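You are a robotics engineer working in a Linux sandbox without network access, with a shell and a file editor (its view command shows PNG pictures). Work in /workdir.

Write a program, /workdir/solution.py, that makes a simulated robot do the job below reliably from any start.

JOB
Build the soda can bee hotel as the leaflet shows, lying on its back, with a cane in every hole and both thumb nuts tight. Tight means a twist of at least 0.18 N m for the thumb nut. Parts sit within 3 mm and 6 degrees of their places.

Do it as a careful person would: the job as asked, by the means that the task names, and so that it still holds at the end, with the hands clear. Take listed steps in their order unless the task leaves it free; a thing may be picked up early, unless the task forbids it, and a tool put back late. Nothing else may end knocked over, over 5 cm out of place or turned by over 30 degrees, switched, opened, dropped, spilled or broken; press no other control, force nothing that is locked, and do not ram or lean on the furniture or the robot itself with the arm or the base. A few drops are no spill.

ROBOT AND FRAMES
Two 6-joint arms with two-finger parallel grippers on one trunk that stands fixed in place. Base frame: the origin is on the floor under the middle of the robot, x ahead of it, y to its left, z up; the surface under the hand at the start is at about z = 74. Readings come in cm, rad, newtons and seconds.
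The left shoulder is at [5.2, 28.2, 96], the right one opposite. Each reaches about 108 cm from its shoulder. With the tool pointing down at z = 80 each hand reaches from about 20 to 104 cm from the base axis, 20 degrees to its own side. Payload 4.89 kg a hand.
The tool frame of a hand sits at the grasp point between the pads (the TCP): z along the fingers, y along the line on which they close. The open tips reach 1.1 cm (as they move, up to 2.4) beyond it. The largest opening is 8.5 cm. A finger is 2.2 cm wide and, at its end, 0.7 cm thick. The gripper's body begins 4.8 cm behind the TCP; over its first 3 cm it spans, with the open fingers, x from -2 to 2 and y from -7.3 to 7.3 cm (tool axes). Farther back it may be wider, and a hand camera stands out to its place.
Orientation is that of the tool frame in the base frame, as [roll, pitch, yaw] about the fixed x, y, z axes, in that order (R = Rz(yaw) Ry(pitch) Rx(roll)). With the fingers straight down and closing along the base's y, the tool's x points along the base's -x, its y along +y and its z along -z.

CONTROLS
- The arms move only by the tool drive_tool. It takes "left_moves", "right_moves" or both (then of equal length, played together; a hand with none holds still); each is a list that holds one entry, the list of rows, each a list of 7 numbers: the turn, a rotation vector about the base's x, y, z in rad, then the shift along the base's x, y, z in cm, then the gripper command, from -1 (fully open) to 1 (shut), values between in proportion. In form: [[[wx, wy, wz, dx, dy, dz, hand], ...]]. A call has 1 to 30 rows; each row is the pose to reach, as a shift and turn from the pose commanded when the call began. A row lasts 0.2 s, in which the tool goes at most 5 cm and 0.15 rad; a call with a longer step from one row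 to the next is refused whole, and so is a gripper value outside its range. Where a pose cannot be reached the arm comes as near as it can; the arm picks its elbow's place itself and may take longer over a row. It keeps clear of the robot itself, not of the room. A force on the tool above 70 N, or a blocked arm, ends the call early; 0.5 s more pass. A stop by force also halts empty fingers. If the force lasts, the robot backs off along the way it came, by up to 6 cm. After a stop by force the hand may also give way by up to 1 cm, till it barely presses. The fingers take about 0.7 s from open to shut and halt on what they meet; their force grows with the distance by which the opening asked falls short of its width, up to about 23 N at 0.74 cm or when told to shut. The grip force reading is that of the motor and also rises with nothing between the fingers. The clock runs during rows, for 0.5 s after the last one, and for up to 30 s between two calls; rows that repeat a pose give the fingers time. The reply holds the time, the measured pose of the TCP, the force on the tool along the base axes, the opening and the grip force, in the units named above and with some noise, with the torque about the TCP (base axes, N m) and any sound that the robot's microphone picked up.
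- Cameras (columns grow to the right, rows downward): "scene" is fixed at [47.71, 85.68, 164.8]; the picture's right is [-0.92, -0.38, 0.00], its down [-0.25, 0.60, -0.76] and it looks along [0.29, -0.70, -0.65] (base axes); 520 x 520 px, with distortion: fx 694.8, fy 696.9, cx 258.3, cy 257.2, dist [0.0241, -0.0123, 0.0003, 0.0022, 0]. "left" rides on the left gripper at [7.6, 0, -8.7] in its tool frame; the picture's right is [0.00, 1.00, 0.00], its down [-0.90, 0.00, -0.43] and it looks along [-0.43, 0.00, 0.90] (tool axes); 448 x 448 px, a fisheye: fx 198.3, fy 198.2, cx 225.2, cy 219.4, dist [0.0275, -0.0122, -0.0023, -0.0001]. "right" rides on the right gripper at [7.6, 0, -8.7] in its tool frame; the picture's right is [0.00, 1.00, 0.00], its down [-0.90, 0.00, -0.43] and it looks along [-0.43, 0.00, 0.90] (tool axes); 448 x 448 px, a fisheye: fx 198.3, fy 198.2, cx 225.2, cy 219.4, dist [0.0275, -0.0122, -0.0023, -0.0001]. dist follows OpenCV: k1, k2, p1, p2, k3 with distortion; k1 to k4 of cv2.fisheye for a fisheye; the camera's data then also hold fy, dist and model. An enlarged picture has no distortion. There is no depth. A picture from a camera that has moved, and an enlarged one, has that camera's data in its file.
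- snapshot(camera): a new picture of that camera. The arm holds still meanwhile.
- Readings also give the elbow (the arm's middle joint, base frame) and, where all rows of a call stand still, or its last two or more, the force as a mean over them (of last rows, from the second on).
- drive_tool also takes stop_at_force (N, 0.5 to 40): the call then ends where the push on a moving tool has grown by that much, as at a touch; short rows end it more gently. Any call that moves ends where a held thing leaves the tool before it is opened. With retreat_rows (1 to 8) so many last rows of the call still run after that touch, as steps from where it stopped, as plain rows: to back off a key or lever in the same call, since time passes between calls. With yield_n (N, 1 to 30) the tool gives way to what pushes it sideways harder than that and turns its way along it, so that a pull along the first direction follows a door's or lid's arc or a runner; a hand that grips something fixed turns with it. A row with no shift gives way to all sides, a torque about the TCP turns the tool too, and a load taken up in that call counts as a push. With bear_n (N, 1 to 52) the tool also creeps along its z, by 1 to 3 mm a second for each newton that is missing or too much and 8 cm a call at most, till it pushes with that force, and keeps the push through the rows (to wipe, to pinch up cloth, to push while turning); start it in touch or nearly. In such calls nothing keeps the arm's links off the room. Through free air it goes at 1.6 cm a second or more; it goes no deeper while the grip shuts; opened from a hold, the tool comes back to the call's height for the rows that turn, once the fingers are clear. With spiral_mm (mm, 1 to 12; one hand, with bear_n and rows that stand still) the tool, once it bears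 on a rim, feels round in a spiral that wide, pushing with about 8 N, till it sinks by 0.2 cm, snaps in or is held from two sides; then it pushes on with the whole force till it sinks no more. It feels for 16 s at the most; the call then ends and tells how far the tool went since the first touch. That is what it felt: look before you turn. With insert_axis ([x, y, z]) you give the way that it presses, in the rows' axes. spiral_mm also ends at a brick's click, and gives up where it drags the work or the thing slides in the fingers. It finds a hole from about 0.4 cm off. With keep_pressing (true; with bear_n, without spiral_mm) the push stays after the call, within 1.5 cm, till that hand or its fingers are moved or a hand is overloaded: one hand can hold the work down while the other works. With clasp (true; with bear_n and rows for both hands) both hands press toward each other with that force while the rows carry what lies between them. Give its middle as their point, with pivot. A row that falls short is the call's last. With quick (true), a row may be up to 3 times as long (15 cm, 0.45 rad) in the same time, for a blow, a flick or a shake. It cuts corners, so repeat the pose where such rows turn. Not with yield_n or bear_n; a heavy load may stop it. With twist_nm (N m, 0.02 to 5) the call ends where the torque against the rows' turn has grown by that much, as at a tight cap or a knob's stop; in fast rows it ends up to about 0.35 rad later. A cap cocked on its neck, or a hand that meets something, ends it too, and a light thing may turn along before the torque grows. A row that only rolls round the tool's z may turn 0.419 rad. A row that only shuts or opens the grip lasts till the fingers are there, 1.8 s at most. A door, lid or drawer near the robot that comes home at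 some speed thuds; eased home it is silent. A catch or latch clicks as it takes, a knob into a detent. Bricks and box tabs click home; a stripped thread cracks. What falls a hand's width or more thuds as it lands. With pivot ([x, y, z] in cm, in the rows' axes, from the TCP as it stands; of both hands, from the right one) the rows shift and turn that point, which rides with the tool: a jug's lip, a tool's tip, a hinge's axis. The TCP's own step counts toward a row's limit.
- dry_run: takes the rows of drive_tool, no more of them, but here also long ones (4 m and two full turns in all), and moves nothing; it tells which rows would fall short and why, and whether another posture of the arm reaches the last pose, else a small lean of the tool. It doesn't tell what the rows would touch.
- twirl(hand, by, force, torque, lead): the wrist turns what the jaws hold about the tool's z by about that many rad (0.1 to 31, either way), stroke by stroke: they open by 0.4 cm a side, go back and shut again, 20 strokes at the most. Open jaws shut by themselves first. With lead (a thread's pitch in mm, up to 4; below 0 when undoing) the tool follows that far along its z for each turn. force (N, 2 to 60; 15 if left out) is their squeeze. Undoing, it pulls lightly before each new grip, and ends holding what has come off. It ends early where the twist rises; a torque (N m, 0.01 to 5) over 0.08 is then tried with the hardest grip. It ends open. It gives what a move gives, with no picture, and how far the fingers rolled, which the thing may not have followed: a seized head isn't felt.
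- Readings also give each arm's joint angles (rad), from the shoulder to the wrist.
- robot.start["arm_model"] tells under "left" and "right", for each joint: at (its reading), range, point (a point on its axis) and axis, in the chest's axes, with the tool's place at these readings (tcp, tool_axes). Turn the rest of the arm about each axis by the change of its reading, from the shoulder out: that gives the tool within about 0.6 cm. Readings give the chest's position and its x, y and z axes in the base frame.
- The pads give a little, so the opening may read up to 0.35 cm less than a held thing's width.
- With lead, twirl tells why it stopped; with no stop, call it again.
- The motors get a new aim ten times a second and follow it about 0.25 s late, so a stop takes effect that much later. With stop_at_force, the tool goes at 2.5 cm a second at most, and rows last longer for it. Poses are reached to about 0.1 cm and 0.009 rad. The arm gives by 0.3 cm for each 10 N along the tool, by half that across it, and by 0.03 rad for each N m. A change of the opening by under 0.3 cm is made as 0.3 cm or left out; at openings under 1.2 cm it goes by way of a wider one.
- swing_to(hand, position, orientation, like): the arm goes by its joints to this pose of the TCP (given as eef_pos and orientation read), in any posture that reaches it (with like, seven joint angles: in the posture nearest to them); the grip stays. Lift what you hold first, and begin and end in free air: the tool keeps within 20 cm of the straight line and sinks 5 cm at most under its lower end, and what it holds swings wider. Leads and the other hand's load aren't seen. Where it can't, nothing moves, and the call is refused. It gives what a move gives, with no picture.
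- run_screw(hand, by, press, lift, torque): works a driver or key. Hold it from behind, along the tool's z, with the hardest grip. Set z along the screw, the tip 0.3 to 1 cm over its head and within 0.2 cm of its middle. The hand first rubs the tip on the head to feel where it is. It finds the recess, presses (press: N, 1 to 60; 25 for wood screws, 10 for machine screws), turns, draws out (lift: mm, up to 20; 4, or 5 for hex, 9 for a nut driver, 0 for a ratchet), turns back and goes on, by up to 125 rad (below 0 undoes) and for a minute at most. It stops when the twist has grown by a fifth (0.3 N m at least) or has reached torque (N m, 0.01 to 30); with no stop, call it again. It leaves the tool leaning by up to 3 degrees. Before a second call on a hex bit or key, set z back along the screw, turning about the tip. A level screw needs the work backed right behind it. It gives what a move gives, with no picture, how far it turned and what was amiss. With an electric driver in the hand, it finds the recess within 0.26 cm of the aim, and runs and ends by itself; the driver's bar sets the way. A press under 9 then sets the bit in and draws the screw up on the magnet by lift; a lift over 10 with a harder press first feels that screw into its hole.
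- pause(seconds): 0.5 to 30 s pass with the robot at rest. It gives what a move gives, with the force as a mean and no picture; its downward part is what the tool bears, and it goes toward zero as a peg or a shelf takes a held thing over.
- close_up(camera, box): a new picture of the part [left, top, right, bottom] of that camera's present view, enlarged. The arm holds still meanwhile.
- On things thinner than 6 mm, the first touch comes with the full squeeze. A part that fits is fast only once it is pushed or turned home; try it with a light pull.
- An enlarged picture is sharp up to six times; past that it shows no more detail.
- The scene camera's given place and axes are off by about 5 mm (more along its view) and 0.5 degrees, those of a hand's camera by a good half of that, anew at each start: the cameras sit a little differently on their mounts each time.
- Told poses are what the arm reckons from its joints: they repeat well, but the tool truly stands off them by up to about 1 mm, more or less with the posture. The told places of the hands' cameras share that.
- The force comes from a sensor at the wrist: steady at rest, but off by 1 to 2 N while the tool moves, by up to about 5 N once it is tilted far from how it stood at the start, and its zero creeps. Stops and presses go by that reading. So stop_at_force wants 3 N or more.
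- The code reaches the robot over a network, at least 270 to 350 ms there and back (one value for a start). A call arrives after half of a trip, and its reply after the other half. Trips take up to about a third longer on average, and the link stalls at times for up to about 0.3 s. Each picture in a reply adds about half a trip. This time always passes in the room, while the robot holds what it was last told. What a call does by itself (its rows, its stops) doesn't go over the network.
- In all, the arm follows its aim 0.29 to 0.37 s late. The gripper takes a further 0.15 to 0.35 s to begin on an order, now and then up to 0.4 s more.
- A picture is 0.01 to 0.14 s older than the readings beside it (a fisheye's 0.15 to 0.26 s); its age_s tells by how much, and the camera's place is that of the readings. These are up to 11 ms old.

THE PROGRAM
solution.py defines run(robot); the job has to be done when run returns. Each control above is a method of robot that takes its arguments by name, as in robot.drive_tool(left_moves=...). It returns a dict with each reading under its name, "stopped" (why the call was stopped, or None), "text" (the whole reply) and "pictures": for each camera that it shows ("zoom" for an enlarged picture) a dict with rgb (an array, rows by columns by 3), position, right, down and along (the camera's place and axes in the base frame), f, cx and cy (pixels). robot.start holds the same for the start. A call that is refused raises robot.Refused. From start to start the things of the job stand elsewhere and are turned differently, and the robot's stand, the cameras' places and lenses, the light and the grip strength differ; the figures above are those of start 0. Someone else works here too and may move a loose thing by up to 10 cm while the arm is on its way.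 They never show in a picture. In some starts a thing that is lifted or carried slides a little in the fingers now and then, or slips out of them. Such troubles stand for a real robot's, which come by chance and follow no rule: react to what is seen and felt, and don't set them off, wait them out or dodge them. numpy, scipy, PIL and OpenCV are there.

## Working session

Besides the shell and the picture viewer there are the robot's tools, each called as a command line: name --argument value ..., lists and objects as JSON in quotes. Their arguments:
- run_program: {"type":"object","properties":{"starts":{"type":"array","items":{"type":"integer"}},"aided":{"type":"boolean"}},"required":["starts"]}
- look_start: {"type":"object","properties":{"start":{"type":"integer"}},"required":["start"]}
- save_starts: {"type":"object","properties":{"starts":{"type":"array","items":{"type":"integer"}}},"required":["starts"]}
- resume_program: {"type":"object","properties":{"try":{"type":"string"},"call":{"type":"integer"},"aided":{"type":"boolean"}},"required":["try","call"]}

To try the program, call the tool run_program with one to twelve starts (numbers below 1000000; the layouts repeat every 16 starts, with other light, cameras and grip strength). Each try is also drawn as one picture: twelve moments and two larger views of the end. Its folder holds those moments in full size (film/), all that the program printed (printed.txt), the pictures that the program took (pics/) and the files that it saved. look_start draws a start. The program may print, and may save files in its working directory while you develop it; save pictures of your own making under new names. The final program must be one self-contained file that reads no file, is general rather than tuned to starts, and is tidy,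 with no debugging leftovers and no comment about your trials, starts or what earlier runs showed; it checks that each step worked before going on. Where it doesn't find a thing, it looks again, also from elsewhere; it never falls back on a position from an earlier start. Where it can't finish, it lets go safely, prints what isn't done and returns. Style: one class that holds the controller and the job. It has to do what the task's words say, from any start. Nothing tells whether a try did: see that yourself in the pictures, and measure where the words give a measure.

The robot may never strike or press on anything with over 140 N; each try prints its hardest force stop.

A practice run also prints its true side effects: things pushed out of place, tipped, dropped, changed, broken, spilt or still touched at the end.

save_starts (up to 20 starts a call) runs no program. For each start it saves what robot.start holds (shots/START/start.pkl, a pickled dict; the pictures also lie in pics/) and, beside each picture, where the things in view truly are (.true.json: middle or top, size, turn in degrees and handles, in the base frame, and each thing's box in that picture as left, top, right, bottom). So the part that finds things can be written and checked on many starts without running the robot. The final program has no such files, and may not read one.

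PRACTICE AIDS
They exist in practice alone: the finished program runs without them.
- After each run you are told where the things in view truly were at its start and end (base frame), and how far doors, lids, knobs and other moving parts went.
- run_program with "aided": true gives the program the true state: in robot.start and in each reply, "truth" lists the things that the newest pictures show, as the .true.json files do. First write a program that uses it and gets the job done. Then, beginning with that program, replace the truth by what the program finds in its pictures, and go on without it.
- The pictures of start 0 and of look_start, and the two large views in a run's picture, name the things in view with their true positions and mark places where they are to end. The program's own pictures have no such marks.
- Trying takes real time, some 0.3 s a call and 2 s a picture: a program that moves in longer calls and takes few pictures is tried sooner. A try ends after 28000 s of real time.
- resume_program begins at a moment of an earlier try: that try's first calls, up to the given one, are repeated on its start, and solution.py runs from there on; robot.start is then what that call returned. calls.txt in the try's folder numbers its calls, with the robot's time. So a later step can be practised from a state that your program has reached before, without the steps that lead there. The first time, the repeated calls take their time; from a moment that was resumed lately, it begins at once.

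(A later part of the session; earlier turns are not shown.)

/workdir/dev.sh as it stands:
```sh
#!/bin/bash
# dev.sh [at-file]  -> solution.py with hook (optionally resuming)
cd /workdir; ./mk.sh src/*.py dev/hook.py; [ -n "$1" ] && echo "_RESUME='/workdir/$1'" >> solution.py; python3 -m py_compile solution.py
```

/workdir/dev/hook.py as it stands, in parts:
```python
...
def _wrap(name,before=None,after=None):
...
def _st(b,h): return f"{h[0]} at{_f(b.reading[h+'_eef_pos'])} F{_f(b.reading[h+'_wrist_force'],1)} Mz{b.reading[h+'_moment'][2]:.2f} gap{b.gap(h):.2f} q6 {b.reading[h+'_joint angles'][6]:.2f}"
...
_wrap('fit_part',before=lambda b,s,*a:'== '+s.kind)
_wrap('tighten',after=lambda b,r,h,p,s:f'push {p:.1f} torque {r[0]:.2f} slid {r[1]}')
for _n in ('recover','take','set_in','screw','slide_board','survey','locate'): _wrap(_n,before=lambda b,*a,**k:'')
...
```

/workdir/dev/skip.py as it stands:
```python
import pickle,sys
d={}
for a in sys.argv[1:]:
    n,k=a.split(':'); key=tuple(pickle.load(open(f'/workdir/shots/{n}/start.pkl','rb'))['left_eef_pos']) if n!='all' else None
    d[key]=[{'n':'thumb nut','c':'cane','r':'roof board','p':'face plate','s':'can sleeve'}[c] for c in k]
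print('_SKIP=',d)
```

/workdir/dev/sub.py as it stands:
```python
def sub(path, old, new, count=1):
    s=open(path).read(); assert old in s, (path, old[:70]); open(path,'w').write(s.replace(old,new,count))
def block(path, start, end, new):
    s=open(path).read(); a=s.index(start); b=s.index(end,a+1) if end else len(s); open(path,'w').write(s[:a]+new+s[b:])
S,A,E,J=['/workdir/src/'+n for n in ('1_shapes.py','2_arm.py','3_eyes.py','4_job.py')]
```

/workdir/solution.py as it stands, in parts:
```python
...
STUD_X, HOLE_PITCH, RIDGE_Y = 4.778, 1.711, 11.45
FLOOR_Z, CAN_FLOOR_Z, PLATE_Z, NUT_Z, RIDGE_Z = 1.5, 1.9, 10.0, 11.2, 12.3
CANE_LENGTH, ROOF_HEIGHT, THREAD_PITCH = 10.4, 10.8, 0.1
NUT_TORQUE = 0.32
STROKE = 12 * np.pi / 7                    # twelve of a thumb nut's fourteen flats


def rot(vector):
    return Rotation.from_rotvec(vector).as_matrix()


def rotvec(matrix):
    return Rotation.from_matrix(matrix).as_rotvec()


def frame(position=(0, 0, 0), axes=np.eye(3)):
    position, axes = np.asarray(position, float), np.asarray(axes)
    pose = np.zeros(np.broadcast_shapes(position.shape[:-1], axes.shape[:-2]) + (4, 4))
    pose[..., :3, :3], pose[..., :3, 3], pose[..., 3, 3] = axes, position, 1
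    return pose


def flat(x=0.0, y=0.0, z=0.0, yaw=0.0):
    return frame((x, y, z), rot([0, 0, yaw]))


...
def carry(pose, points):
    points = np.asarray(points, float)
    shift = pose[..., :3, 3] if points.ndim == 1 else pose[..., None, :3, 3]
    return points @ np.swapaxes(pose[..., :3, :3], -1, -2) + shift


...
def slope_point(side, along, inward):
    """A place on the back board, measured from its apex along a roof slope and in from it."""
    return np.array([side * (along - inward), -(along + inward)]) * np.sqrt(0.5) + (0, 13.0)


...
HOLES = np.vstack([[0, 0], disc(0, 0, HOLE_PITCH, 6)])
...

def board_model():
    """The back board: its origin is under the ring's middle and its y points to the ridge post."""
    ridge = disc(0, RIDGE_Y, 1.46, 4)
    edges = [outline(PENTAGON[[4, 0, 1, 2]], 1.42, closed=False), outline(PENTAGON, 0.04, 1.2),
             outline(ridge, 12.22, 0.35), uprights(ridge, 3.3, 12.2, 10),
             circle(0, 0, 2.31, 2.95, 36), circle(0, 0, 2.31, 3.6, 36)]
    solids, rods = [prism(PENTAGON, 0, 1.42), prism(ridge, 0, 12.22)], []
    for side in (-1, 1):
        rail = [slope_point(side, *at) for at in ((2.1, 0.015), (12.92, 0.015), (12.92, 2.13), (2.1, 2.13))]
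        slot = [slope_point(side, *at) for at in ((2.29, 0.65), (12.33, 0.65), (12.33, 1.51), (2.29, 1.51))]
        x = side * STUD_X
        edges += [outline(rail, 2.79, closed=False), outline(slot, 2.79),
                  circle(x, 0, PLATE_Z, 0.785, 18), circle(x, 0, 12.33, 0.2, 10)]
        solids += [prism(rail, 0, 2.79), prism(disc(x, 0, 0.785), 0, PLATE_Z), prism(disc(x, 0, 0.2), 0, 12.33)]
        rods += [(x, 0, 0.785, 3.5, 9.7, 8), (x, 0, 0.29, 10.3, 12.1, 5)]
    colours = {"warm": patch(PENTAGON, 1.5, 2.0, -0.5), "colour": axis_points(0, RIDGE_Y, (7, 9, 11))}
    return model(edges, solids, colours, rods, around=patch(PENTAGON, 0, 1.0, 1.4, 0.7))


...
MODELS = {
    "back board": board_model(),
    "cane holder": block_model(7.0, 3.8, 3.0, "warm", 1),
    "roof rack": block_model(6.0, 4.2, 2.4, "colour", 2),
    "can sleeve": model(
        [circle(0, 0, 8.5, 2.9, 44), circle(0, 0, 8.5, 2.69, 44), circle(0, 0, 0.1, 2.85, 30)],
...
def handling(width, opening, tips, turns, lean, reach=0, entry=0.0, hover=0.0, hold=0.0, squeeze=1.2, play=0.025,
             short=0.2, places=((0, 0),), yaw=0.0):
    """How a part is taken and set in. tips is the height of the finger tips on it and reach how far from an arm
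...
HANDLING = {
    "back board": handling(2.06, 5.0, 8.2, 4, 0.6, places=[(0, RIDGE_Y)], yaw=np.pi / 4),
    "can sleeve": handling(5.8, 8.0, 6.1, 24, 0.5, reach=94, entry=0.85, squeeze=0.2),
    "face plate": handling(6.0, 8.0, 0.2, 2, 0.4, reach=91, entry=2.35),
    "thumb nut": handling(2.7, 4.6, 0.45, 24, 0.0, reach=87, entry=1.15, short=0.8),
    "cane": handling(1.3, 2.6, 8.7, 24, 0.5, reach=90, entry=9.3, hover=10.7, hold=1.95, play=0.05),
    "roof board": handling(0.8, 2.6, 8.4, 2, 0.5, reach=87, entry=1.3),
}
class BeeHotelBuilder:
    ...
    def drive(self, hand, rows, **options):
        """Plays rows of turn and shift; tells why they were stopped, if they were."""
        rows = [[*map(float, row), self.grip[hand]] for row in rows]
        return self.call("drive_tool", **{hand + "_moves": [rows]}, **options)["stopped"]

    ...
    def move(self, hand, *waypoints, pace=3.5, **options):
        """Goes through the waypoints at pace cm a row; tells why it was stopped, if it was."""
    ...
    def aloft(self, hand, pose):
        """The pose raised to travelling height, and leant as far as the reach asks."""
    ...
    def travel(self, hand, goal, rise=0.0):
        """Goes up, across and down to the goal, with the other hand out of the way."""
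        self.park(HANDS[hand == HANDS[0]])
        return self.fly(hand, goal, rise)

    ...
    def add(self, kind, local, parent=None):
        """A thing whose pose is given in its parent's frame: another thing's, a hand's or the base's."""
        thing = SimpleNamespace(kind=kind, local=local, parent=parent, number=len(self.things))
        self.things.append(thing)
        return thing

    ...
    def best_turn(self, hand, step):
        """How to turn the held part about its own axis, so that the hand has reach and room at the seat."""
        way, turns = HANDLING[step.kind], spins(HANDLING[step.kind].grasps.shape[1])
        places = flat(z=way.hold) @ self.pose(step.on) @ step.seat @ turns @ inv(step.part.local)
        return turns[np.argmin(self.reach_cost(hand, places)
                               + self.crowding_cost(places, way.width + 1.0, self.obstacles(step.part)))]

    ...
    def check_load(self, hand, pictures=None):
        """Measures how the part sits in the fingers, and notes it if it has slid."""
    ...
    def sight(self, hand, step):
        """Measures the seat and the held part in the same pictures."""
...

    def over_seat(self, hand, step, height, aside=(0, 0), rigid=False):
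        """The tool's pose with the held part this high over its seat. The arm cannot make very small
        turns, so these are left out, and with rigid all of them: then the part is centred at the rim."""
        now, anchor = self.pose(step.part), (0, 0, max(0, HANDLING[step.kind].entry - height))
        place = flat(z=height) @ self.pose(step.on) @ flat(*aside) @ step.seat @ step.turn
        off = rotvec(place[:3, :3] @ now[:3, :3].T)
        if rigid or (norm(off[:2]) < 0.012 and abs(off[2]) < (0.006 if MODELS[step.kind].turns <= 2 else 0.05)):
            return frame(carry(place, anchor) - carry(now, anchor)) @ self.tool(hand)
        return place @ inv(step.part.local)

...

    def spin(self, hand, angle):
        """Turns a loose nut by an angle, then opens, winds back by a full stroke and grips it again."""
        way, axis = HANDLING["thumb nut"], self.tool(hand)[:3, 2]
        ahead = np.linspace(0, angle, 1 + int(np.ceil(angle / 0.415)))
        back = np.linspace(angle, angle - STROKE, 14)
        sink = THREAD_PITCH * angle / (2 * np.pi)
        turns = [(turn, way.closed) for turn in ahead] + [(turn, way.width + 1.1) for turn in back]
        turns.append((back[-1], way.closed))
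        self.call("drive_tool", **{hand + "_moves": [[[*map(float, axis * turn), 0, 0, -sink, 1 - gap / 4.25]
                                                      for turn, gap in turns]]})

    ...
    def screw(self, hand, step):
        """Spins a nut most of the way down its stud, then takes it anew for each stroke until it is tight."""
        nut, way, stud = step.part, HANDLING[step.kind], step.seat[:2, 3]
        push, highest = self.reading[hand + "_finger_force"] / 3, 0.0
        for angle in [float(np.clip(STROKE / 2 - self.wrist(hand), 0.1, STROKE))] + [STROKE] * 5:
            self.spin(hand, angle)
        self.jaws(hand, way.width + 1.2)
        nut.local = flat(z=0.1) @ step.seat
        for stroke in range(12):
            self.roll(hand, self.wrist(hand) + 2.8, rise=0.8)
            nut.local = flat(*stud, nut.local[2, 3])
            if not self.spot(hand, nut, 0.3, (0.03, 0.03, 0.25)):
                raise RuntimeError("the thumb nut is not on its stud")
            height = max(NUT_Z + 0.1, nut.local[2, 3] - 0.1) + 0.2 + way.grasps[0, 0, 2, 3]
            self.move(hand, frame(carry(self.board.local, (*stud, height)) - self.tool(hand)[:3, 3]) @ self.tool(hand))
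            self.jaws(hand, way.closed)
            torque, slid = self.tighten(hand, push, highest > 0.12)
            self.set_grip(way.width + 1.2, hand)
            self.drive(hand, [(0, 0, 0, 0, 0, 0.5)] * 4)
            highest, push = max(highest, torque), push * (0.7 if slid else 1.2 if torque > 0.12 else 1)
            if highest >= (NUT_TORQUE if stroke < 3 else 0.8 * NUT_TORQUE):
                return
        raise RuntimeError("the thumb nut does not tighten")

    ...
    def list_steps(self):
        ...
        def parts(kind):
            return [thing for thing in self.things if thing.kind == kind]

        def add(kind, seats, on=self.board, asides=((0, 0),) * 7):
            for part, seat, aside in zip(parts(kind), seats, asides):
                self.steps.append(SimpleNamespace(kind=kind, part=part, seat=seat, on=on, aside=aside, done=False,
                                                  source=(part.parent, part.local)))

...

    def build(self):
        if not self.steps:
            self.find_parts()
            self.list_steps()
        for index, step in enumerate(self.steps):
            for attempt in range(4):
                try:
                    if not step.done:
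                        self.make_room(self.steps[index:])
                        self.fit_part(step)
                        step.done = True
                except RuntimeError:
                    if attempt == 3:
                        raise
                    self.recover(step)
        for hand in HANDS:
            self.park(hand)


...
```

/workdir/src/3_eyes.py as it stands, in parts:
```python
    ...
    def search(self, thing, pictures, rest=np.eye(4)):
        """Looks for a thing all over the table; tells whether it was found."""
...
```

```bash
cd /workdir && python3 - <<'X'
exec(open('/workdir/dev/sub.py').read())
sub(S,"entry=0.85, squeeze=0.2)","entry=0.85, squeeze=0.35)")
sub(S,'''handling(0.8, 2.6, 8.4, 2, 0.5, reach=87, entry=1.3)''','''handling(0.8, 2.6, 8.4, 2, 0.5, reach=87, entry=1.3, play=0.04)''')
sub(S,'''def board_model():''','''def roof_lean(side, along, across, to_eave, outward):
    """A roof board's pose in its seat when it leans along and across its slot, and is shifted, so that the
    outer corner at the eave is its lowest point."""
    corner = np.array([5.0 * side, 0.4, 0])
    return frame(corner + (to_eave * side, outward, 0), rot([-across, along * side, 0])) @ frame(-corner)


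def board_model():''')
block(J,"    def over_seat(self","    def spin(self",'''    def over_seat(self, hand, step, height, lean=np.eye(4), rigid=False):
        """The tool's pose with the held part this high over its seat. The arm cannot make very small
        turns, so these are left out, and with rigid all of them: then the part is centred at the rim."""
        now, anchor = self.pose(step.part), (0, 0, max(0, HANDLING[step.kind].entry - height))
        place = flat(z=height) @ self.pose(step.on) @ step.seat @ lean @ step.turn
        off = rotvec(place[:3, :3] @ now[:3, :3].T)
        if rigid or (norm(off[:2]) < 0.012 and abs(off[2]) < (0.006 if MODELS[step.kind].turns <= 2 else 0.05)):
            return frame(carry(place, anchor) - carry(now, anchor)) @ self.tool(hand)
        return place @ inv(step.part.local)

    def height_over_seat(self, step):
        return (self.pose(step.part) - self.pose(step.on) @ step.seat)[2, 3]

    def ease_roof(self, hand, step):
        """Presses lightly while the roof board's low corner slides into the slot and on to its end, then rights it."""
        stages = np.array([ROOF_START, (*ROOF_START[:3], 0.1), (ROOF_START[0], 0.01, 0.1, 0.04), (0, 0, 0.1, 0.04)])
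        shares = np.interp(np.arange(1, 31), (0, 7, 10, 17, 19, 23), (0, 1, 1, 2, 2, 3))
        tool, seat, rows = self.tool(hand), flat(z=HANDLING[step.kind].entry) @ self.board.local @ step.seat, []
        grip = inv(seat @ roof_lean(step.side, *ROOF_START)) @ tool
        for stage in np.transpose([np.interp(shares, range(4), column) for column in stages.T]):
            pose = seat @ roof_lean(step.side, *stage) @ grip
            rows.append(np.r_[rotvec(pose[:3, :3] @ tool[:3, :3].T), (pose - tool)[:3, 3]])
        self.drive(hand, rows, bear_n=4.5, insert_axis=[0, 0, -1])

    def set_in(self, hand, step):
        """Lines the held part up over its seat and lowers it under a force guard."""
        way, roof, step.turn = HANDLING[step.kind], step.kind == "roof board", self.best_turn(hand, step)
        lean = roof_lean(step.side, *ROOF_START) if roof else np.eye(4)
        aside = flat(0.55 * step.side * roof) @ lean
        self.travel(hand, self.aloft(hand, self.over_seat(hand, step, way.hover, aside)))
        self.sight(hand, step)
        if roof:
            self.move(hand, self.over_seat(hand, step, RIDGE_Z + 0.5 - FLOOR_Z, aside))
            self.sight(hand, step)
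        if self.move(hand, self.over_seat(hand, step, way.hover + 0.2, aside), pace=0.5, stop_at_force=5):
            raise RuntimeError(f"the way to the {step.kind}'s seat is blocked")
        for attempt in range(6):
            aim = flat(*0.05 * bool(attempt) * np.array([np.cos(2.4 * attempt), np.sin(2.4 * attempt)])) @ lean
            self.sight(hand, step)
            for tries in range(4):
                goal = self.over_seat(hand, step, way.hover, aim, tries > 1)
                if np.allclose(goal[:2], self.tool(hand)[:2], 0, [1e-4, 1e-4, 1e-4, way.play]):
                    break
                self.move(hand, flat(z=0.4) @ goal, goal, pace=1.0)
                if tries == 0:
                    self.sight(hand, step)
            entered = way.entry - (0.15 if roof else 0.7)
            stopped = self.move(hand, self.over_seat(hand, step, entered, aim, True), pace=0.12, stop_at_force=4)
            if roof:
                self.ease_roof(hand, step)
            elif not stopped:
                self.move(hand, self.over_seat(hand, step, way.hold or -0.2, aim, True), pace=0.3, stop_at_force=5)
            self.check_load(hand)
            if self.height_over_seat(step) < way.hold + way.short:
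                return
            self.move(hand, flat(z=way.hover + 0.4 - self.height_over_seat(step)) @ self.tool(hand), pace=0.5)
        raise RuntimeError(f"the {step.kind} does not go in")

''')
sub(S,"NUT_TORQUE = 0.32\n","NUT_TORQUE = 0.3\nROOF_START = (0.05, 0.08, -0.12, -0.15)     # how a roof board leans and is shifted as it meets its slot\n")
sub(J,'''        for stroke in range(12):
            self.roll''','''        for _ in range(12):
            self.roll''')
sub(J,'''push, highest = self.reading[hand + "_finger_force"] / 3, 0.0''','''push, highest, enough = self.reading[hand + "_finger_force"] / 3, 0.0, NUT_TORQUE''')
sub(J,'''            if highest >= (NUT_TORQUE if stroke < 3 else 0.8 * NUT_TORQUE):
                return
''','''            if highest >= enough:
                return
            enough = max(0.21, enough - 0.03 * (highest > 0.12))
''')
block(J,"        def add(kind, seats","    def build(self",'''        def add(kind, seats, on=self.board):
            for part, seat in zip(parts(kind), seats):
                self.steps.append(SimpleNamespace(kind=kind, part=part, seat=seat, on=on, side=np.sign(seat[0, 3]),
                                                  source=(part.parent, part.local), done=False))

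        add("can sleeve", [flat(z=FLOOR_Z)])
        add("face plate", [flat(z=PLATE_Z)])
        add("thumb nut", [flat(side * STUD_X, 0, NUT_Z) for side in (-1, 1)])
        add("cane", [flat(x, y, CAN_FLOOR_Z - PLATE_Z) for x, y in HOLES], parts("face plate")[0])
        add("roof board", [flat(*slope_point(side, 7.31, 1.08), FLOOR_Z, -side * np.pi / 4) for side in (-1, 1)])

''')
H='/workdir/dev/hook.py'
sub(H,"_wrap('tighten',","_wrap('ease_roof',after=lambda b,r,h,s:f'{_st(b,h)} height {b.height_over_seat(s):.2f} {b.reading[\"stopped\"]}')\n_wrap('tighten',")
X
./dev.sh && python3 dev/skip.py 10:n 4:n 5:n 6:n 1:nc 3:nc 0:nc 2:nc >> solution.py
```

```text
(no output)
```

run_program --starts '[10,4,5,6,1,3,0,2]' --aided true

```text
start 10: the program ran to its end; ended at 662 s after 364 calls; force stops 0; side effects: none; picture: runs/019_start10/film.png
truly, at the start (base frame, cm): back board middle [76.3, -3.5, 80.2], turned -177.0 degrees; lined can sleeve middle [65.6, 17.9, 78.2], turned -111.0 degrees; drilled face plate middle [69.7, -22.7, 74.6], turned -162.0 degrees; roof board middle [86.3, -25.7, 79.9], turned -80.0 degrees; roof board middle [91.2, -24.8, 79.9], turned -80.0 degrees; bamboo cane middle [73.2, 21.2, 79.7], turned -65.0 degrees; bamboo cane middle [74.7, 18.0, 79.7], turned -65.0 degrees; bamboo cane middle [76.2, 14.8, 79.7], turned -65.0 degrees; bamboo cane middle [77.6, 11.7, 79.7], turned -65.0 degrees; bamboo cane middle [77.6, 21.3, 79.7], turned -65.0 degrees; bamboo cane middle [79.1, 18.1, 79.7], turned -65.0 degrees; bamboo cane middle [80.5, 14.9, 79.7], turned -65.0 degrees; thumb nut middle [62.8, -9.1, 74.7], turned 116.0 degrees; thumb nut middle [69.5, -33.8, 74.7], turned -11.0 degrees; cane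 holder middle [77.2, 17.3, 75.5], turned -65.0 degrees; address label middle [69.5, -46.5, 81.5], turned -90.0 degrees
truly, at the end (base frame, cm): back board middle [76.4, -3.6, 80.2], turned -177.0 degrees; lined can sleeve middle [76.2, 0.5, 79.7], turned -125.0 degrees; drilled face plate middle [76.3, 0.4, 84.6], turned -178.0 degrees; roof board middle [72.1, -6.8, 80.9], turned -43.0 degrees; roof board middle [81.0, -6.4, 80.9], turned 48.0 degrees; bamboo cane middle [76.4, 0.4, 81.1], turned -81.0 degrees; bamboo cane middle [74.6, 0.3, 81.1], turned -42.0 degrees; bamboo cane middle [75.4, -1.2, 81.1], turned -88.0 degrees; bamboo cane middle [77.2, -0.9, 81.1], turned 28.0 degrees; bamboo cane middle [78.0, 0.4, 81.1], turned -164.0 degrees; bamboo cane middle [77.1, 1.9, 81.1], turned -117.0 degrees; bamboo cane middle [75.4, 1.8, 81.1], turned -123.0 degrees; thumb nut middle [62.8, -9.1, 74.7], turned 116.0 degrees; thumb nut middle [69.5, -33.8, 74.7], turned -11.0 degrees; address label middle [69.5, -46.5, 81.5], turned -90.0 degrees; label feeder middle [72.1, -46.5, 77.7], turned -90.0 degrees
done 11 cpu 49

start 4: the program ran to its end; ended at 648 s after 352 calls; force stops 0; side effects: none; picture: runs/019_start4/film.png
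truly, at the start (base frame, cm): back board middle [84.9, -5.1, 80.2], turned -89.0 degrees; lined can sleeve middle [70.7, 15.7, 78.2], turned -9.0 degrees; drilled face plate middle [73.0, -22.3, 74.6], turned 137.0 degrees; roof board middle [84.5, -25.7, 79.9], turned -95.0 degrees; roof board middle [89.5, -26.1, 79.9], turned -95.0 degrees; bamboo cane middle [79.3, 21.3, 79.7], turned -88.0 degrees; bamboo cane middle [79.5, 17.8, 79.7], turned -88.0 degrees; bamboo cane middle [79.6, 14.3, 79.7], turned -88.0 degrees; bamboo cane middle [79.8, 10.8, 79.7], turned -88.0 degrees; bamboo cane middle [83.4, 19.7, 79.7], turned -88.0 degrees; bamboo cane middle [83.5, 16.2, 79.7], turned -88.0 degrees; bamboo cane middle [83.7, 12.7, 79.7], turned -88.0 degrees; thumb nut middle [67.3, 0.9, 74.7], turned 101.0 degrees; thumb nut middle [62.8, -30.3, 74.7], turned -75.0 degrees; address label middle [69.5, -46.5, 81.5], turned -90.0 degrees; cane holder middle [81.5, 16.1, 75.5], turned -88.0 degrees
truly, at the end (base frame, cm): back board middle [80.1, -8.1, 80.2], turned -90.0 degrees; lined can sleeve middle [76.1, -8.2, 79.7], turned 21.0 degrees; drilled face plate middle [76.2, -8.1, 84.6], turned 90.0 degrees; roof board middle [83.2, -12.6, 80.9], turned -135.0 degrees; roof board middle [83.2, -3.7, 80.9], turned 135.0 degrees; bamboo cane middle [76.2, -8.1, 81.1], turned -62.0 degrees; bamboo cane middle [76.1, -9.9, 81.1], turned -108.0 degrees; bamboo cane middle [77.7, -9.1, 81.1], turned -72.0 degrees; bamboo cane middle [77.7, -7.3, 81.1], turned 180.0 degrees; bamboo cane middle [76.2, -6.4, 81.1], turned -90.0 degrees; bamboo cane middle [74.7, -7.2, 81.1], turned -30.0 degrees; bamboo cane middle [74.6, -9.0, 81.1], turned -88.0 degrees;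 thumb nut middle [67.3, 0.9, 74.7], turned 101.0 degrees; thumb nut middle [62.8, -30.3, 74.7], turned -75.0 degrees; address label middle [69.5, -46.5, 81.5], turned -90.0 degrees; label feeder middle [72.1, -46.5, 77.7], turned -90.0 degrees
done 11 cpu 47

start 5: the program ran to its end; ended at 635 s after 333 calls; force stops 0; side effects: none; picture: runs/019_start5/film.png
truly, at the start (base frame, cm): back board middle [84.6, -3.9, 80.2], turned -96.0 degrees; lined can sleeve middle [70.7, 12.3, 78.2], turned -60.0 degrees; drilled face plate middle [68.7, -27.3, 74.6], turned -24.0 degrees; roof board middle [82.1, -25.4, 79.9], turned -77.0 degrees; roof board middle [86.9, -24.2, 79.9], turned -77.0 degrees; bamboo cane middle [83.6, 23.0, 79.7], turned -79.0 degrees; bamboo cane middle [84.3, 19.6, 79.7], turned -79.0 degrees; bamboo cane middle [85.0, 16.1, 79.7], turned -79.0 degrees; bamboo cane middle [85.7, 12.7, 79.7], turned -79.0 degrees; bamboo cane middle [87.9, 22.1, 79.7], turned -79.0 degrees; bamboo cane middle [88.6, 18.6, 79.7], turned -79.0 degrees; bamboo cane middle [89.3, 15.2, 79.7], turned -79.0 degrees; thumb nut middle [64.2, -11.9, 74.7], turned 145.0 degrees; thumb nut middle [63.3, -4.2, 74.7], turned -25.0 degrees; address label middle [69.5, -46.5, 81.5], turned -90.0 degrees; cane holder middle [86.6, 18.2, 75.5], turned -79.0 degrees
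truly, at the end (base frame, cm): back board middle [78.6, -6.8, 80.2], turned -96.0 degrees; lined can sleeve middle [74.7, -6.4, 79.7], turned -36.0 degrees; drilled face plate middle [74.6, -6.3, 84.6], turned 84.0 degrees; roof board middle [81.1, -11.5, 80.9], turned 39.0 degrees; roof board middle [82.1, -2.7, 80.9], turned -51.0 degrees; bamboo cane middle [74.6, -6.4, 81.1], turned -54.0 degrees; bamboo cane middle [74.4, -8.0, 81.1], turned 6.0 degrees; bamboo cane middle [76.0, -7.3, 81.1], turned -78.0 degrees; bamboo cane middle [76.2, -5.6, 81.1], turned -173.0 degrees; bamboo cane middle [74.7, -4.6, 81.1], turned -95.0 degrees; bamboo cane middle [73.2, -5.3, 81.1], turned -51.0 degrees; bamboo cane middle [72.9, -7.0, 81.1], turned -51.0 degrees; thumb nut middle [64.2, -11.9, 74.7], turned 145.0 degrees; thumb nut middle [63.3, -4.2, 74.7], turned -25.0 degrees; address label middle [69.5, -46.5, 81.5], turned -90.0 degrees; label feeder middle [72.1, -46.5, 77.7], turned -90.0 degrees
done 11 cpu 46

start 6: the program ran to its end; ended at 678 s after 353 calls; force stops 0; side effects: none; picture: runs/019_start6/film.png
truly, at the start (base frame, cm): back board middle [84.5, -0.1, 80.2], turned -93.0 degrees; lined can sleeve middle [72.2, 19.0, 78.2], turned 143.0 degrees; drilled face plate middle [76.7, -18.1, 74.6], turned -99.0 degrees; roof board middle [88.1, -23.4, 79.9], turned -81.0 degrees; roof board middle [93.1, -22.7, 79.9], turned -81.0 degrees; bamboo cane middle [83.2, 27.0, 79.7], turned -97.0 degrees; bamboo cane middle [82.8, 23.5, 79.7], turned -97.0 degrees; bamboo cane middle [82.3, 20.1, 79.7], turned -97.0 degrees; bamboo cane middle [81.9, 16.6, 79.7], turned -97.0 degrees; bamboo cane middle [87.0, 24.8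, 79.7], turned -97.0 degrees; bamboo cane middle [86.5, 21.3, 79.7], turned -97.0 degrees; bamboo cane middle [86.1, 17.8, 79.7], turned -97.0 degrees; thumb nut middle [74.0, -29.1, 74.7], turned -57.0 degrees; thumb nut middle [68.2, -6.6, 74.7], turned 11.0 degrees; address label middle [74.5, -41.5, 81.5], turned -90.0 degrees; label feeder middle [77.1, -41.5, 77.7], turned -90.0 degrees
truly, at the end (base frame, cm): back board middle [79.4, -9.0, 80.2], turned -94.0 degrees; lined can sleeve middle [75.5, -8.8, 79.7], turned 94.0 degrees; drilled face plate middle [75.5, -8.7, 84.6], turned -94.0 degrees; roof board middle [82.2, -13.7, 80.9], turned 41.0 degrees; roof board middle [82.8, -4.7, 80.9], turned 131.0 degrees; bamboo cane middle [75.6, -8.6, 81.1], turned -166.0 degrees; bamboo cane middle [75.4, -10.4, 81.1], turned 8.0 degrees; bamboo cane middle [77.0, -9.7, 81.1], turned 165.0 degrees; bamboo cane middle [77.1, -8.0, 81.1], turned 160.0 degrees; bamboo cane middle [75.6, -7.0, 81.1], turned -95.0 degrees; bamboo cane middle [74.1, -7.8, 81.1], turned -48.0 degrees; bamboo cane middle [73.9, -9.5, 81.1], turned -60.0 degrees; thumb nut middle [74.0, -29.1, 74.7], turned -57.0 degrees; thumb nut middle [68.2, -6.6, 74.7], turned 11.0 degrees; address label middle [74.5, -41.5, 81.5], turned -90.0 degrees; label feeder middle [77.1, -41.5, 77.7], turned -90.0 degrees
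done 11 cpu 48

start 1: the program ran to its end; ended at 354 s after 182 calls; force stops 0; side effects: none; picture: runs/019_start1/film.png
truly, at the start (base frame, cm): back board middle [89.7, -2.8, 80.2], turned -94.0 degrees; lined can sleeve middle [71.5, -0.7, 78.2], turned -75.0 degrees; drilled face plate middle [73.4, -14.2, 74.6], turned 79.0 degrees; roof board middle [87.7, -26.4, 79.9], turned -77.0 degrees; roof board middle [92.5, -25.2, 79.9], turned -77.0 degrees; bamboo cane middle [77.8, 21.2, 79.7], turned -72.0 degrees; bamboo cane middle [78.9, 17.9, 79.7], turned -72.0 degrees; bamboo cane middle [80.0, 14.5, 79.7], turned -72.0 degrees; bamboo cane middle [81.1, 11.2, 79.7], turned -72.0 degrees; bamboo cane middle [82.2, 20.8, 79.7], turned -72.0 degrees; bamboo cane middle [83.3, 17.5, 79.7], turned -72.0 degrees; bamboo cane middle [84.4, 14.1, 79.7], turned -72.0 degrees; thumb nut middle [68.8, -26.7, 74.7], turned 85.0 degrees; thumb nut middle [77.1, -27.3, 74.7], turned -156.0 degrees; cane holder middle [81.4, 16.8, 75.5], turned -72.0 degrees; address label middle [74.5, -46.5, 81.5], turned -90.0 degrees
truly, at the end (base frame, cm): back board middle [79.6, -7.7, 80.2], turned -86.0 degrees; lined can sleeve middle [75.5, -8.0, 79.7], turned -27.0 degrees; drilled face plate middle [75.6, -8.1, 84.6], turned 94.0 degrees; roof board middle [82.9, -12.0, 80.9], turned 49.0 degrees; roof board middle [82.4, -3.1, 80.9], turned -41.0 degrees; bamboo cane middle [77.8, 21.2, 79.7], turned -72.0 degrees; bamboo cane middle [78.9, 17.9, 79.7], turned -72.0 degrees; bamboo cane middle [80.0, 14.5, 79.7], turned -72.0 degrees; bamboo cane middle [81.1, 11.2, 79.7], turned -72.0 degrees; bamboo cane middle [82.2, 20.8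, 79.7], turned -72.0 degrees; bamboo cane middle [83.3, 17.5, 79.7], turned -72.0 degrees; bamboo cane middle [84.4, 14.1, 79.7], turned -72.0 degrees; thumb nut middle [68.8, -26.7, 74.7], turned 85.0 degrees; thumb nut middle [77.1, -27.3, 74.7], turned -156.0 degrees; address label middle [74.5, -46.5, 81.5], turned -90.0 degrees; label feeder middle [77.1, -46.5, 77.7], turned -90.0 degrees
done 4 cpu 32

start 3: the program ran to its end; ended at 404 s after 198 calls; force stops 0; side effects: none; picture: runs/019_start3/film.png
truly, at the start (base frame, cm): back board middle [83.1, 1.7, 80.2], turned -79.0 degrees; lined can sleeve middle [68.3, 26.2, 78.2], turned 101.0 degrees; drilled face plate middle [77.5, -18.2, 74.6], turned -86.0 degrees; roof board middle [87.4, -22.3, 79.9], turned -105.0 degrees; roof board middle [92.3, -23.5, 79.9], turned -105.0 degrees; bamboo cane middle [78.9, 27.4, 79.7], turned -109.0 degrees; bamboo cane middle [77.7, 24.1, 79.7], turned -109.0 degrees; bamboo cane middle [76.6, 20.7, 79.7], turned -109.0 degrees; bamboo cane middle [75.5, 17.4, 79.7], turned -109.0 degrees; bamboo cane middle [82.1, 24.4, 79.7], turned -109.0 degrees; bamboo cane middle [80.9, 21.1, 79.7], turned -109.0 degrees; bamboo cane middle [79.8, 17.8, 79.7], turned -109.0 degrees; thumb nut middle [70.4, -13.5, 74.7], turned -23.0 degrees; thumb nut middle [79.9, -30.9, 74.7], turned -28.0 degrees; address label middle [74.5, -41.5, 81.5], turned -90.0 degrees; label feeder middle [77.1, -41.5, 77.7], turned -90.0 degrees
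truly, at the end (base frame, cm): back board middle [79.4, -4.0, 80.2], turned -61.0 degrees; lined can sleeve middle [75.8, -6.0, 79.7], turned 70.0 degrees; drilled face plate middle [75.9, -5.9, 84.6], turned -61.0 degrees; roof board middle [84.2, -6.4, 80.9], turned -106.0 degrees; roof board middle [79.9, 1.4, 80.9], turned 164.0 degrees; bamboo cane middle [78.9, 27.4, 79.7], turned -109.0 degrees; bamboo cane middle [77.7, 24.1, 79.7], turned -109.0 degrees; bamboo cane middle [76.6, 20.7, 79.7], turned -109.0 degrees; bamboo cane middle [75.5, 17.4, 79.7], turned -109.0 degrees; bamboo cane middle [82.1, 24.4, 79.7], turned -109.0 degrees; bamboo cane middle [80.9, 21.1, 79.7], turned -109.0 degrees; bamboo cane middle [79.8, 17.8, 79.7], turned -109.0 degrees; thumb nut middle [70.4, -13.5, 74.7], turned -23.0 degrees; thumb nut middle [79.9, -30.9, 74.7], turned -28.0 degrees; address label middle [74.5, -41.5, 81.5], turned -90.0 degrees; label feeder middle [77.1, -41.5, 77.7], turned -90.0 degrees
done 4 cpu 34

start 0: the program ran to its end; ended at 302 s after 152 calls; force stops 0; side effects: none; picture: runs/019_start0/film.png
truly, at the start (base frame, cm): back board middle [80.1, 1.0, 80.2], turned 110.0 degrees; lined can sleeve middle [64.8, 26.3, 78.2], turned 141.0 degrees; drilled face plate middle [70.4, -22.8, 74.6], turned -89.0 degrees; roof board middle [87.3, -22.7, 79.9], turned -69.0 degrees; roof board middle [92.0, -20.9, 79.9], turned -69.0 degrees; bamboo cane middle [78.8, 28.4, 79.7], turned -105.0 degrees; bamboo cane middle [77.9, 25.0, 79.7], turned -105.0 degrees; bamboo cane middle [77.0, 21.6, 79.7], turned -105.0 degrees; bamboo cane middle [76.0, 18.3, 79.7], turned -105.0 degrees; bamboo cane middle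 [82.2, 25.6, 79.7], turned -105.0 degrees; bamboo cane middle [81.3, 22.2, 79.7], turned -105.0 degrees; bamboo cane middle [80.4, 18.9, 79.7], turned -105.0 degrees; thumb nut middle [79.7, -30.9, 74.7], turned -84.0 degrees; thumb nut middle [62.7, -1.6, 74.7], turned 56.0 degrees; address label middle [69.5, -41.5, 81.5], turned -90.0 degrees; cane holder middle [79.4, 22.8, 75.5], turned -105.0 degrees
truly, at the end (base frame, cm): back board middle [80.2, 1.0, 80.2], turned 110.0 degrees; lined can sleeve middle [84.0, 2.4, 79.7], turned 102.0 degrees; drilled face plate middle [84.0, 2.3, 84.6], turned -70.0 degrees; roof board middle [75.8, 4.2, 80.9], turned 65.0 degrees; roof board middle [78.9, -4.2, 80.9], turned -25.0 degrees; bamboo cane middle [78.8, 28.4, 79.7], turned -105.0 degrees; bamboo cane middle [77.9, 25.0, 79.7], turned -105.0 degrees; bamboo cane middle [77.0, 21.6, 79.7], turned -105.0 degrees; bamboo cane middle [76.0, 18.3, 79.7], turned -105.0 degrees; bamboo cane middle [82.2, 25.6, 79.7], turned -105.0 degrees; bamboo cane middle [81.3, 22.2, 79.7], turned -105.0 degrees; bamboo cane middle [80.4, 18.9, 79.7], turned -105.0 degrees; thumb nut middle [79.7, -30.9, 74.7], turned -84.0 degrees; thumb nut middle [62.7, -1.6, 74.7], turned 56.0 degrees; address label middle [69.5, -41.5, 81.5], turned -90.0 degrees; label feeder middle [72.1, -41.5, 77.7], turned -90.0 degrees
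done 4 cpu 29

start 2: the program ran to its end; ended at 341 s after 177 calls; force stops 0; side effects: none; picture: runs/019_start2/film.png
truly, at the start (base frame, cm): back board middle [83.0, 1.8, 80.2], turned 3.0 degrees; lined can sleeve middle [70.2, 22.7, 78.2], turned 162.0 degrees; drilled face plate middle [64.2, 6.5, 74.6], turned 100.0 degrees; roof board middle [83.5, -16.0, 79.9], turned -93.0 degrees; roof board middle [88.5, -16.3, 79.9], turned -93.0 degrees; bamboo cane middle [84.8, 26.2, 79.7], turned -90.0 degrees; bamboo cane middle [84.8, 22.7, 79.7], turned -90.0 degrees; bamboo cane middle [84.8, 19.2, 79.7], turned -90.0 degrees; bamboo cane middle [84.7, 15.7, 79.7], turned -90.0 degrees; bamboo cane middle [88.8, 24.5, 79.7], turned -90.0 degrees; bamboo cane middle [88.8, 21.0, 79.7], turned -90.0 degrees; bamboo cane middle [88.7, 17.5, 79.7], turned -90.0 degrees; thumb nut middle [66.5, -15.6, 74.7], turned 60.0 degrees; thumb nut middle [75.0, -16.8, 74.7], turned 69.0 degrees; address label middle [69.5, -41.5, 81.5], turned -90.0 degrees; label feeder middle [72.1, -41.5, 77.7], turned -90.0 degrees
truly, at the end (base frame, cm): back board middle [75.2, -1.2, 80.2], turned 12.0 degrees; lined can sleeve middle [76.0, -5.1, 79.7], turned 144.0 degrees; drilled face plate middle [76.1, -5.1, 84.6], turned -168.0 degrees; roof board middle [79.0, 2.7, 80.9], turned 147.0 degrees; roof board middle [70.2, 0.9, 80.9], turned -124.0 degrees; bamboo cane middle [84.8, 26.2, 79.7], turned -90.0 degrees; bamboo cane middle [84.8, 22.7, 79.7], turned -90.0 degrees; bamboo cane middle [84.8, 19.2, 79.7], turned -90.0 degrees; bamboo cane middle [84.7, 15.7, 79.7], turned -90.0 degrees; bamboo cane middle [88.8, 24.5, 79.7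], turned -90.0 degrees; bamboo cane middle [88.8, 21.0, 79.7], turned -90.0 degrees; bamboo cane middle [88.7, 17.5, 79.7], turned -90.0 degrees; thumb nut middle [66.5, -15.6, 74.7], turned 60.0 degrees; thumb nut middle [75.0, -16.8, 74.7], turned 69.0 degrees; address label middle [69.5, -41.5, 81.5], turned -90.0 degrees; label feeder middle [72.1, -41.5, 77.7], turned -90.0 degrees
done 4 cpu 31
```

```bash
cd /workdir
cat > dev/summ.py <<'E'
import sys,re,glob,collections
for run in sorted(sum([glob.glob(f'/workdir/runs/{a}*') for a in sys.argv[1:]],[])):
    L=open(run+'/log.txt').read().splitlines()
    low=collections.defaultdict(lambda:9); prev=None; slides=[]
    for i,l in enumerate(L):
        m=re.search(r' fit ([a-z ]+?) (held)? (\d\.\d\d) d',l)
        if m and i>18:
            k=m[1].split()[-1][:5]+('H' if m[2] else ''); v=float(m[3])
            if m[2]:
                if prev is None: prev=v; continue
                if v>prev+.08: slides.append(l.split()[1]+':'+k)
                v=max(v,prev); prev=None
            low[k]=min(low[k],v)
    roofs=[re.search(r'height (\S+)',l)[1] for l in L if 'ease_roof' in l]
    tq=[re.search(r'torque (\S+) slid (\w)',l).expand(r'\1\2').rstrip('F') for l in L if ' tighten ' in l and 'torque' in l]
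    mis=max([float(l.split()[-1]) for l in L if ' misfit ' in l]+[0])
    cost=max([float(re.search(r'cost (\S+)',l)[1]) for l in L if ' plan ' in l]+[0])
    print(run.split('/')[-1],'roof',*roofs,'| nut',*tq,'| misfit',mis,'cost',cost,'| low',*[f'{k}{v:.2f}' for k,v in low.items() if v<.72],'| slid',*slides,'|',*[l.split()[1]+' '+l.split('TROUBLE')[1] for l in L if 'TROUBLE' in l])
E
python3 dev/summ.py 019
```

```text
019_start0 roof -0.02 -0.04 | nut | misfit 0.3 cost 1.0 | low board0.59 | slid |
019_start1 roof -0.01 -0.02 | nut | misfit 0.42 cost 1.2 | low | slid |
019_start10 roof 0.00 1.37 0.01 | nut | misfit 0.36 cost 1.2 | low | slid c75:plateH |
019_start2 roof 1.55 0.05 0.06 | nut | misfit 0.34 cost 0.8 | low | slid |
019_start3 roof 0.08 1.35 1.27 0.10 | nut | misfit 0.48 cost 1.3 | low | slid |
019_start4 roof 1.27 0.08 0.02 | nut | misfit 0.38 cost 1.6 | low plateH0.70 holde0.66 | slid |
019_start5 roof 0.10 0.07 | nut | misfit 0.35 cost 1.9 | low holde0.69 | slid |
019_start6 roof 1.30 0.10 -0.01 | nut | misfit 0.3 cost 2.1 | low holde0.71 | slid |
```

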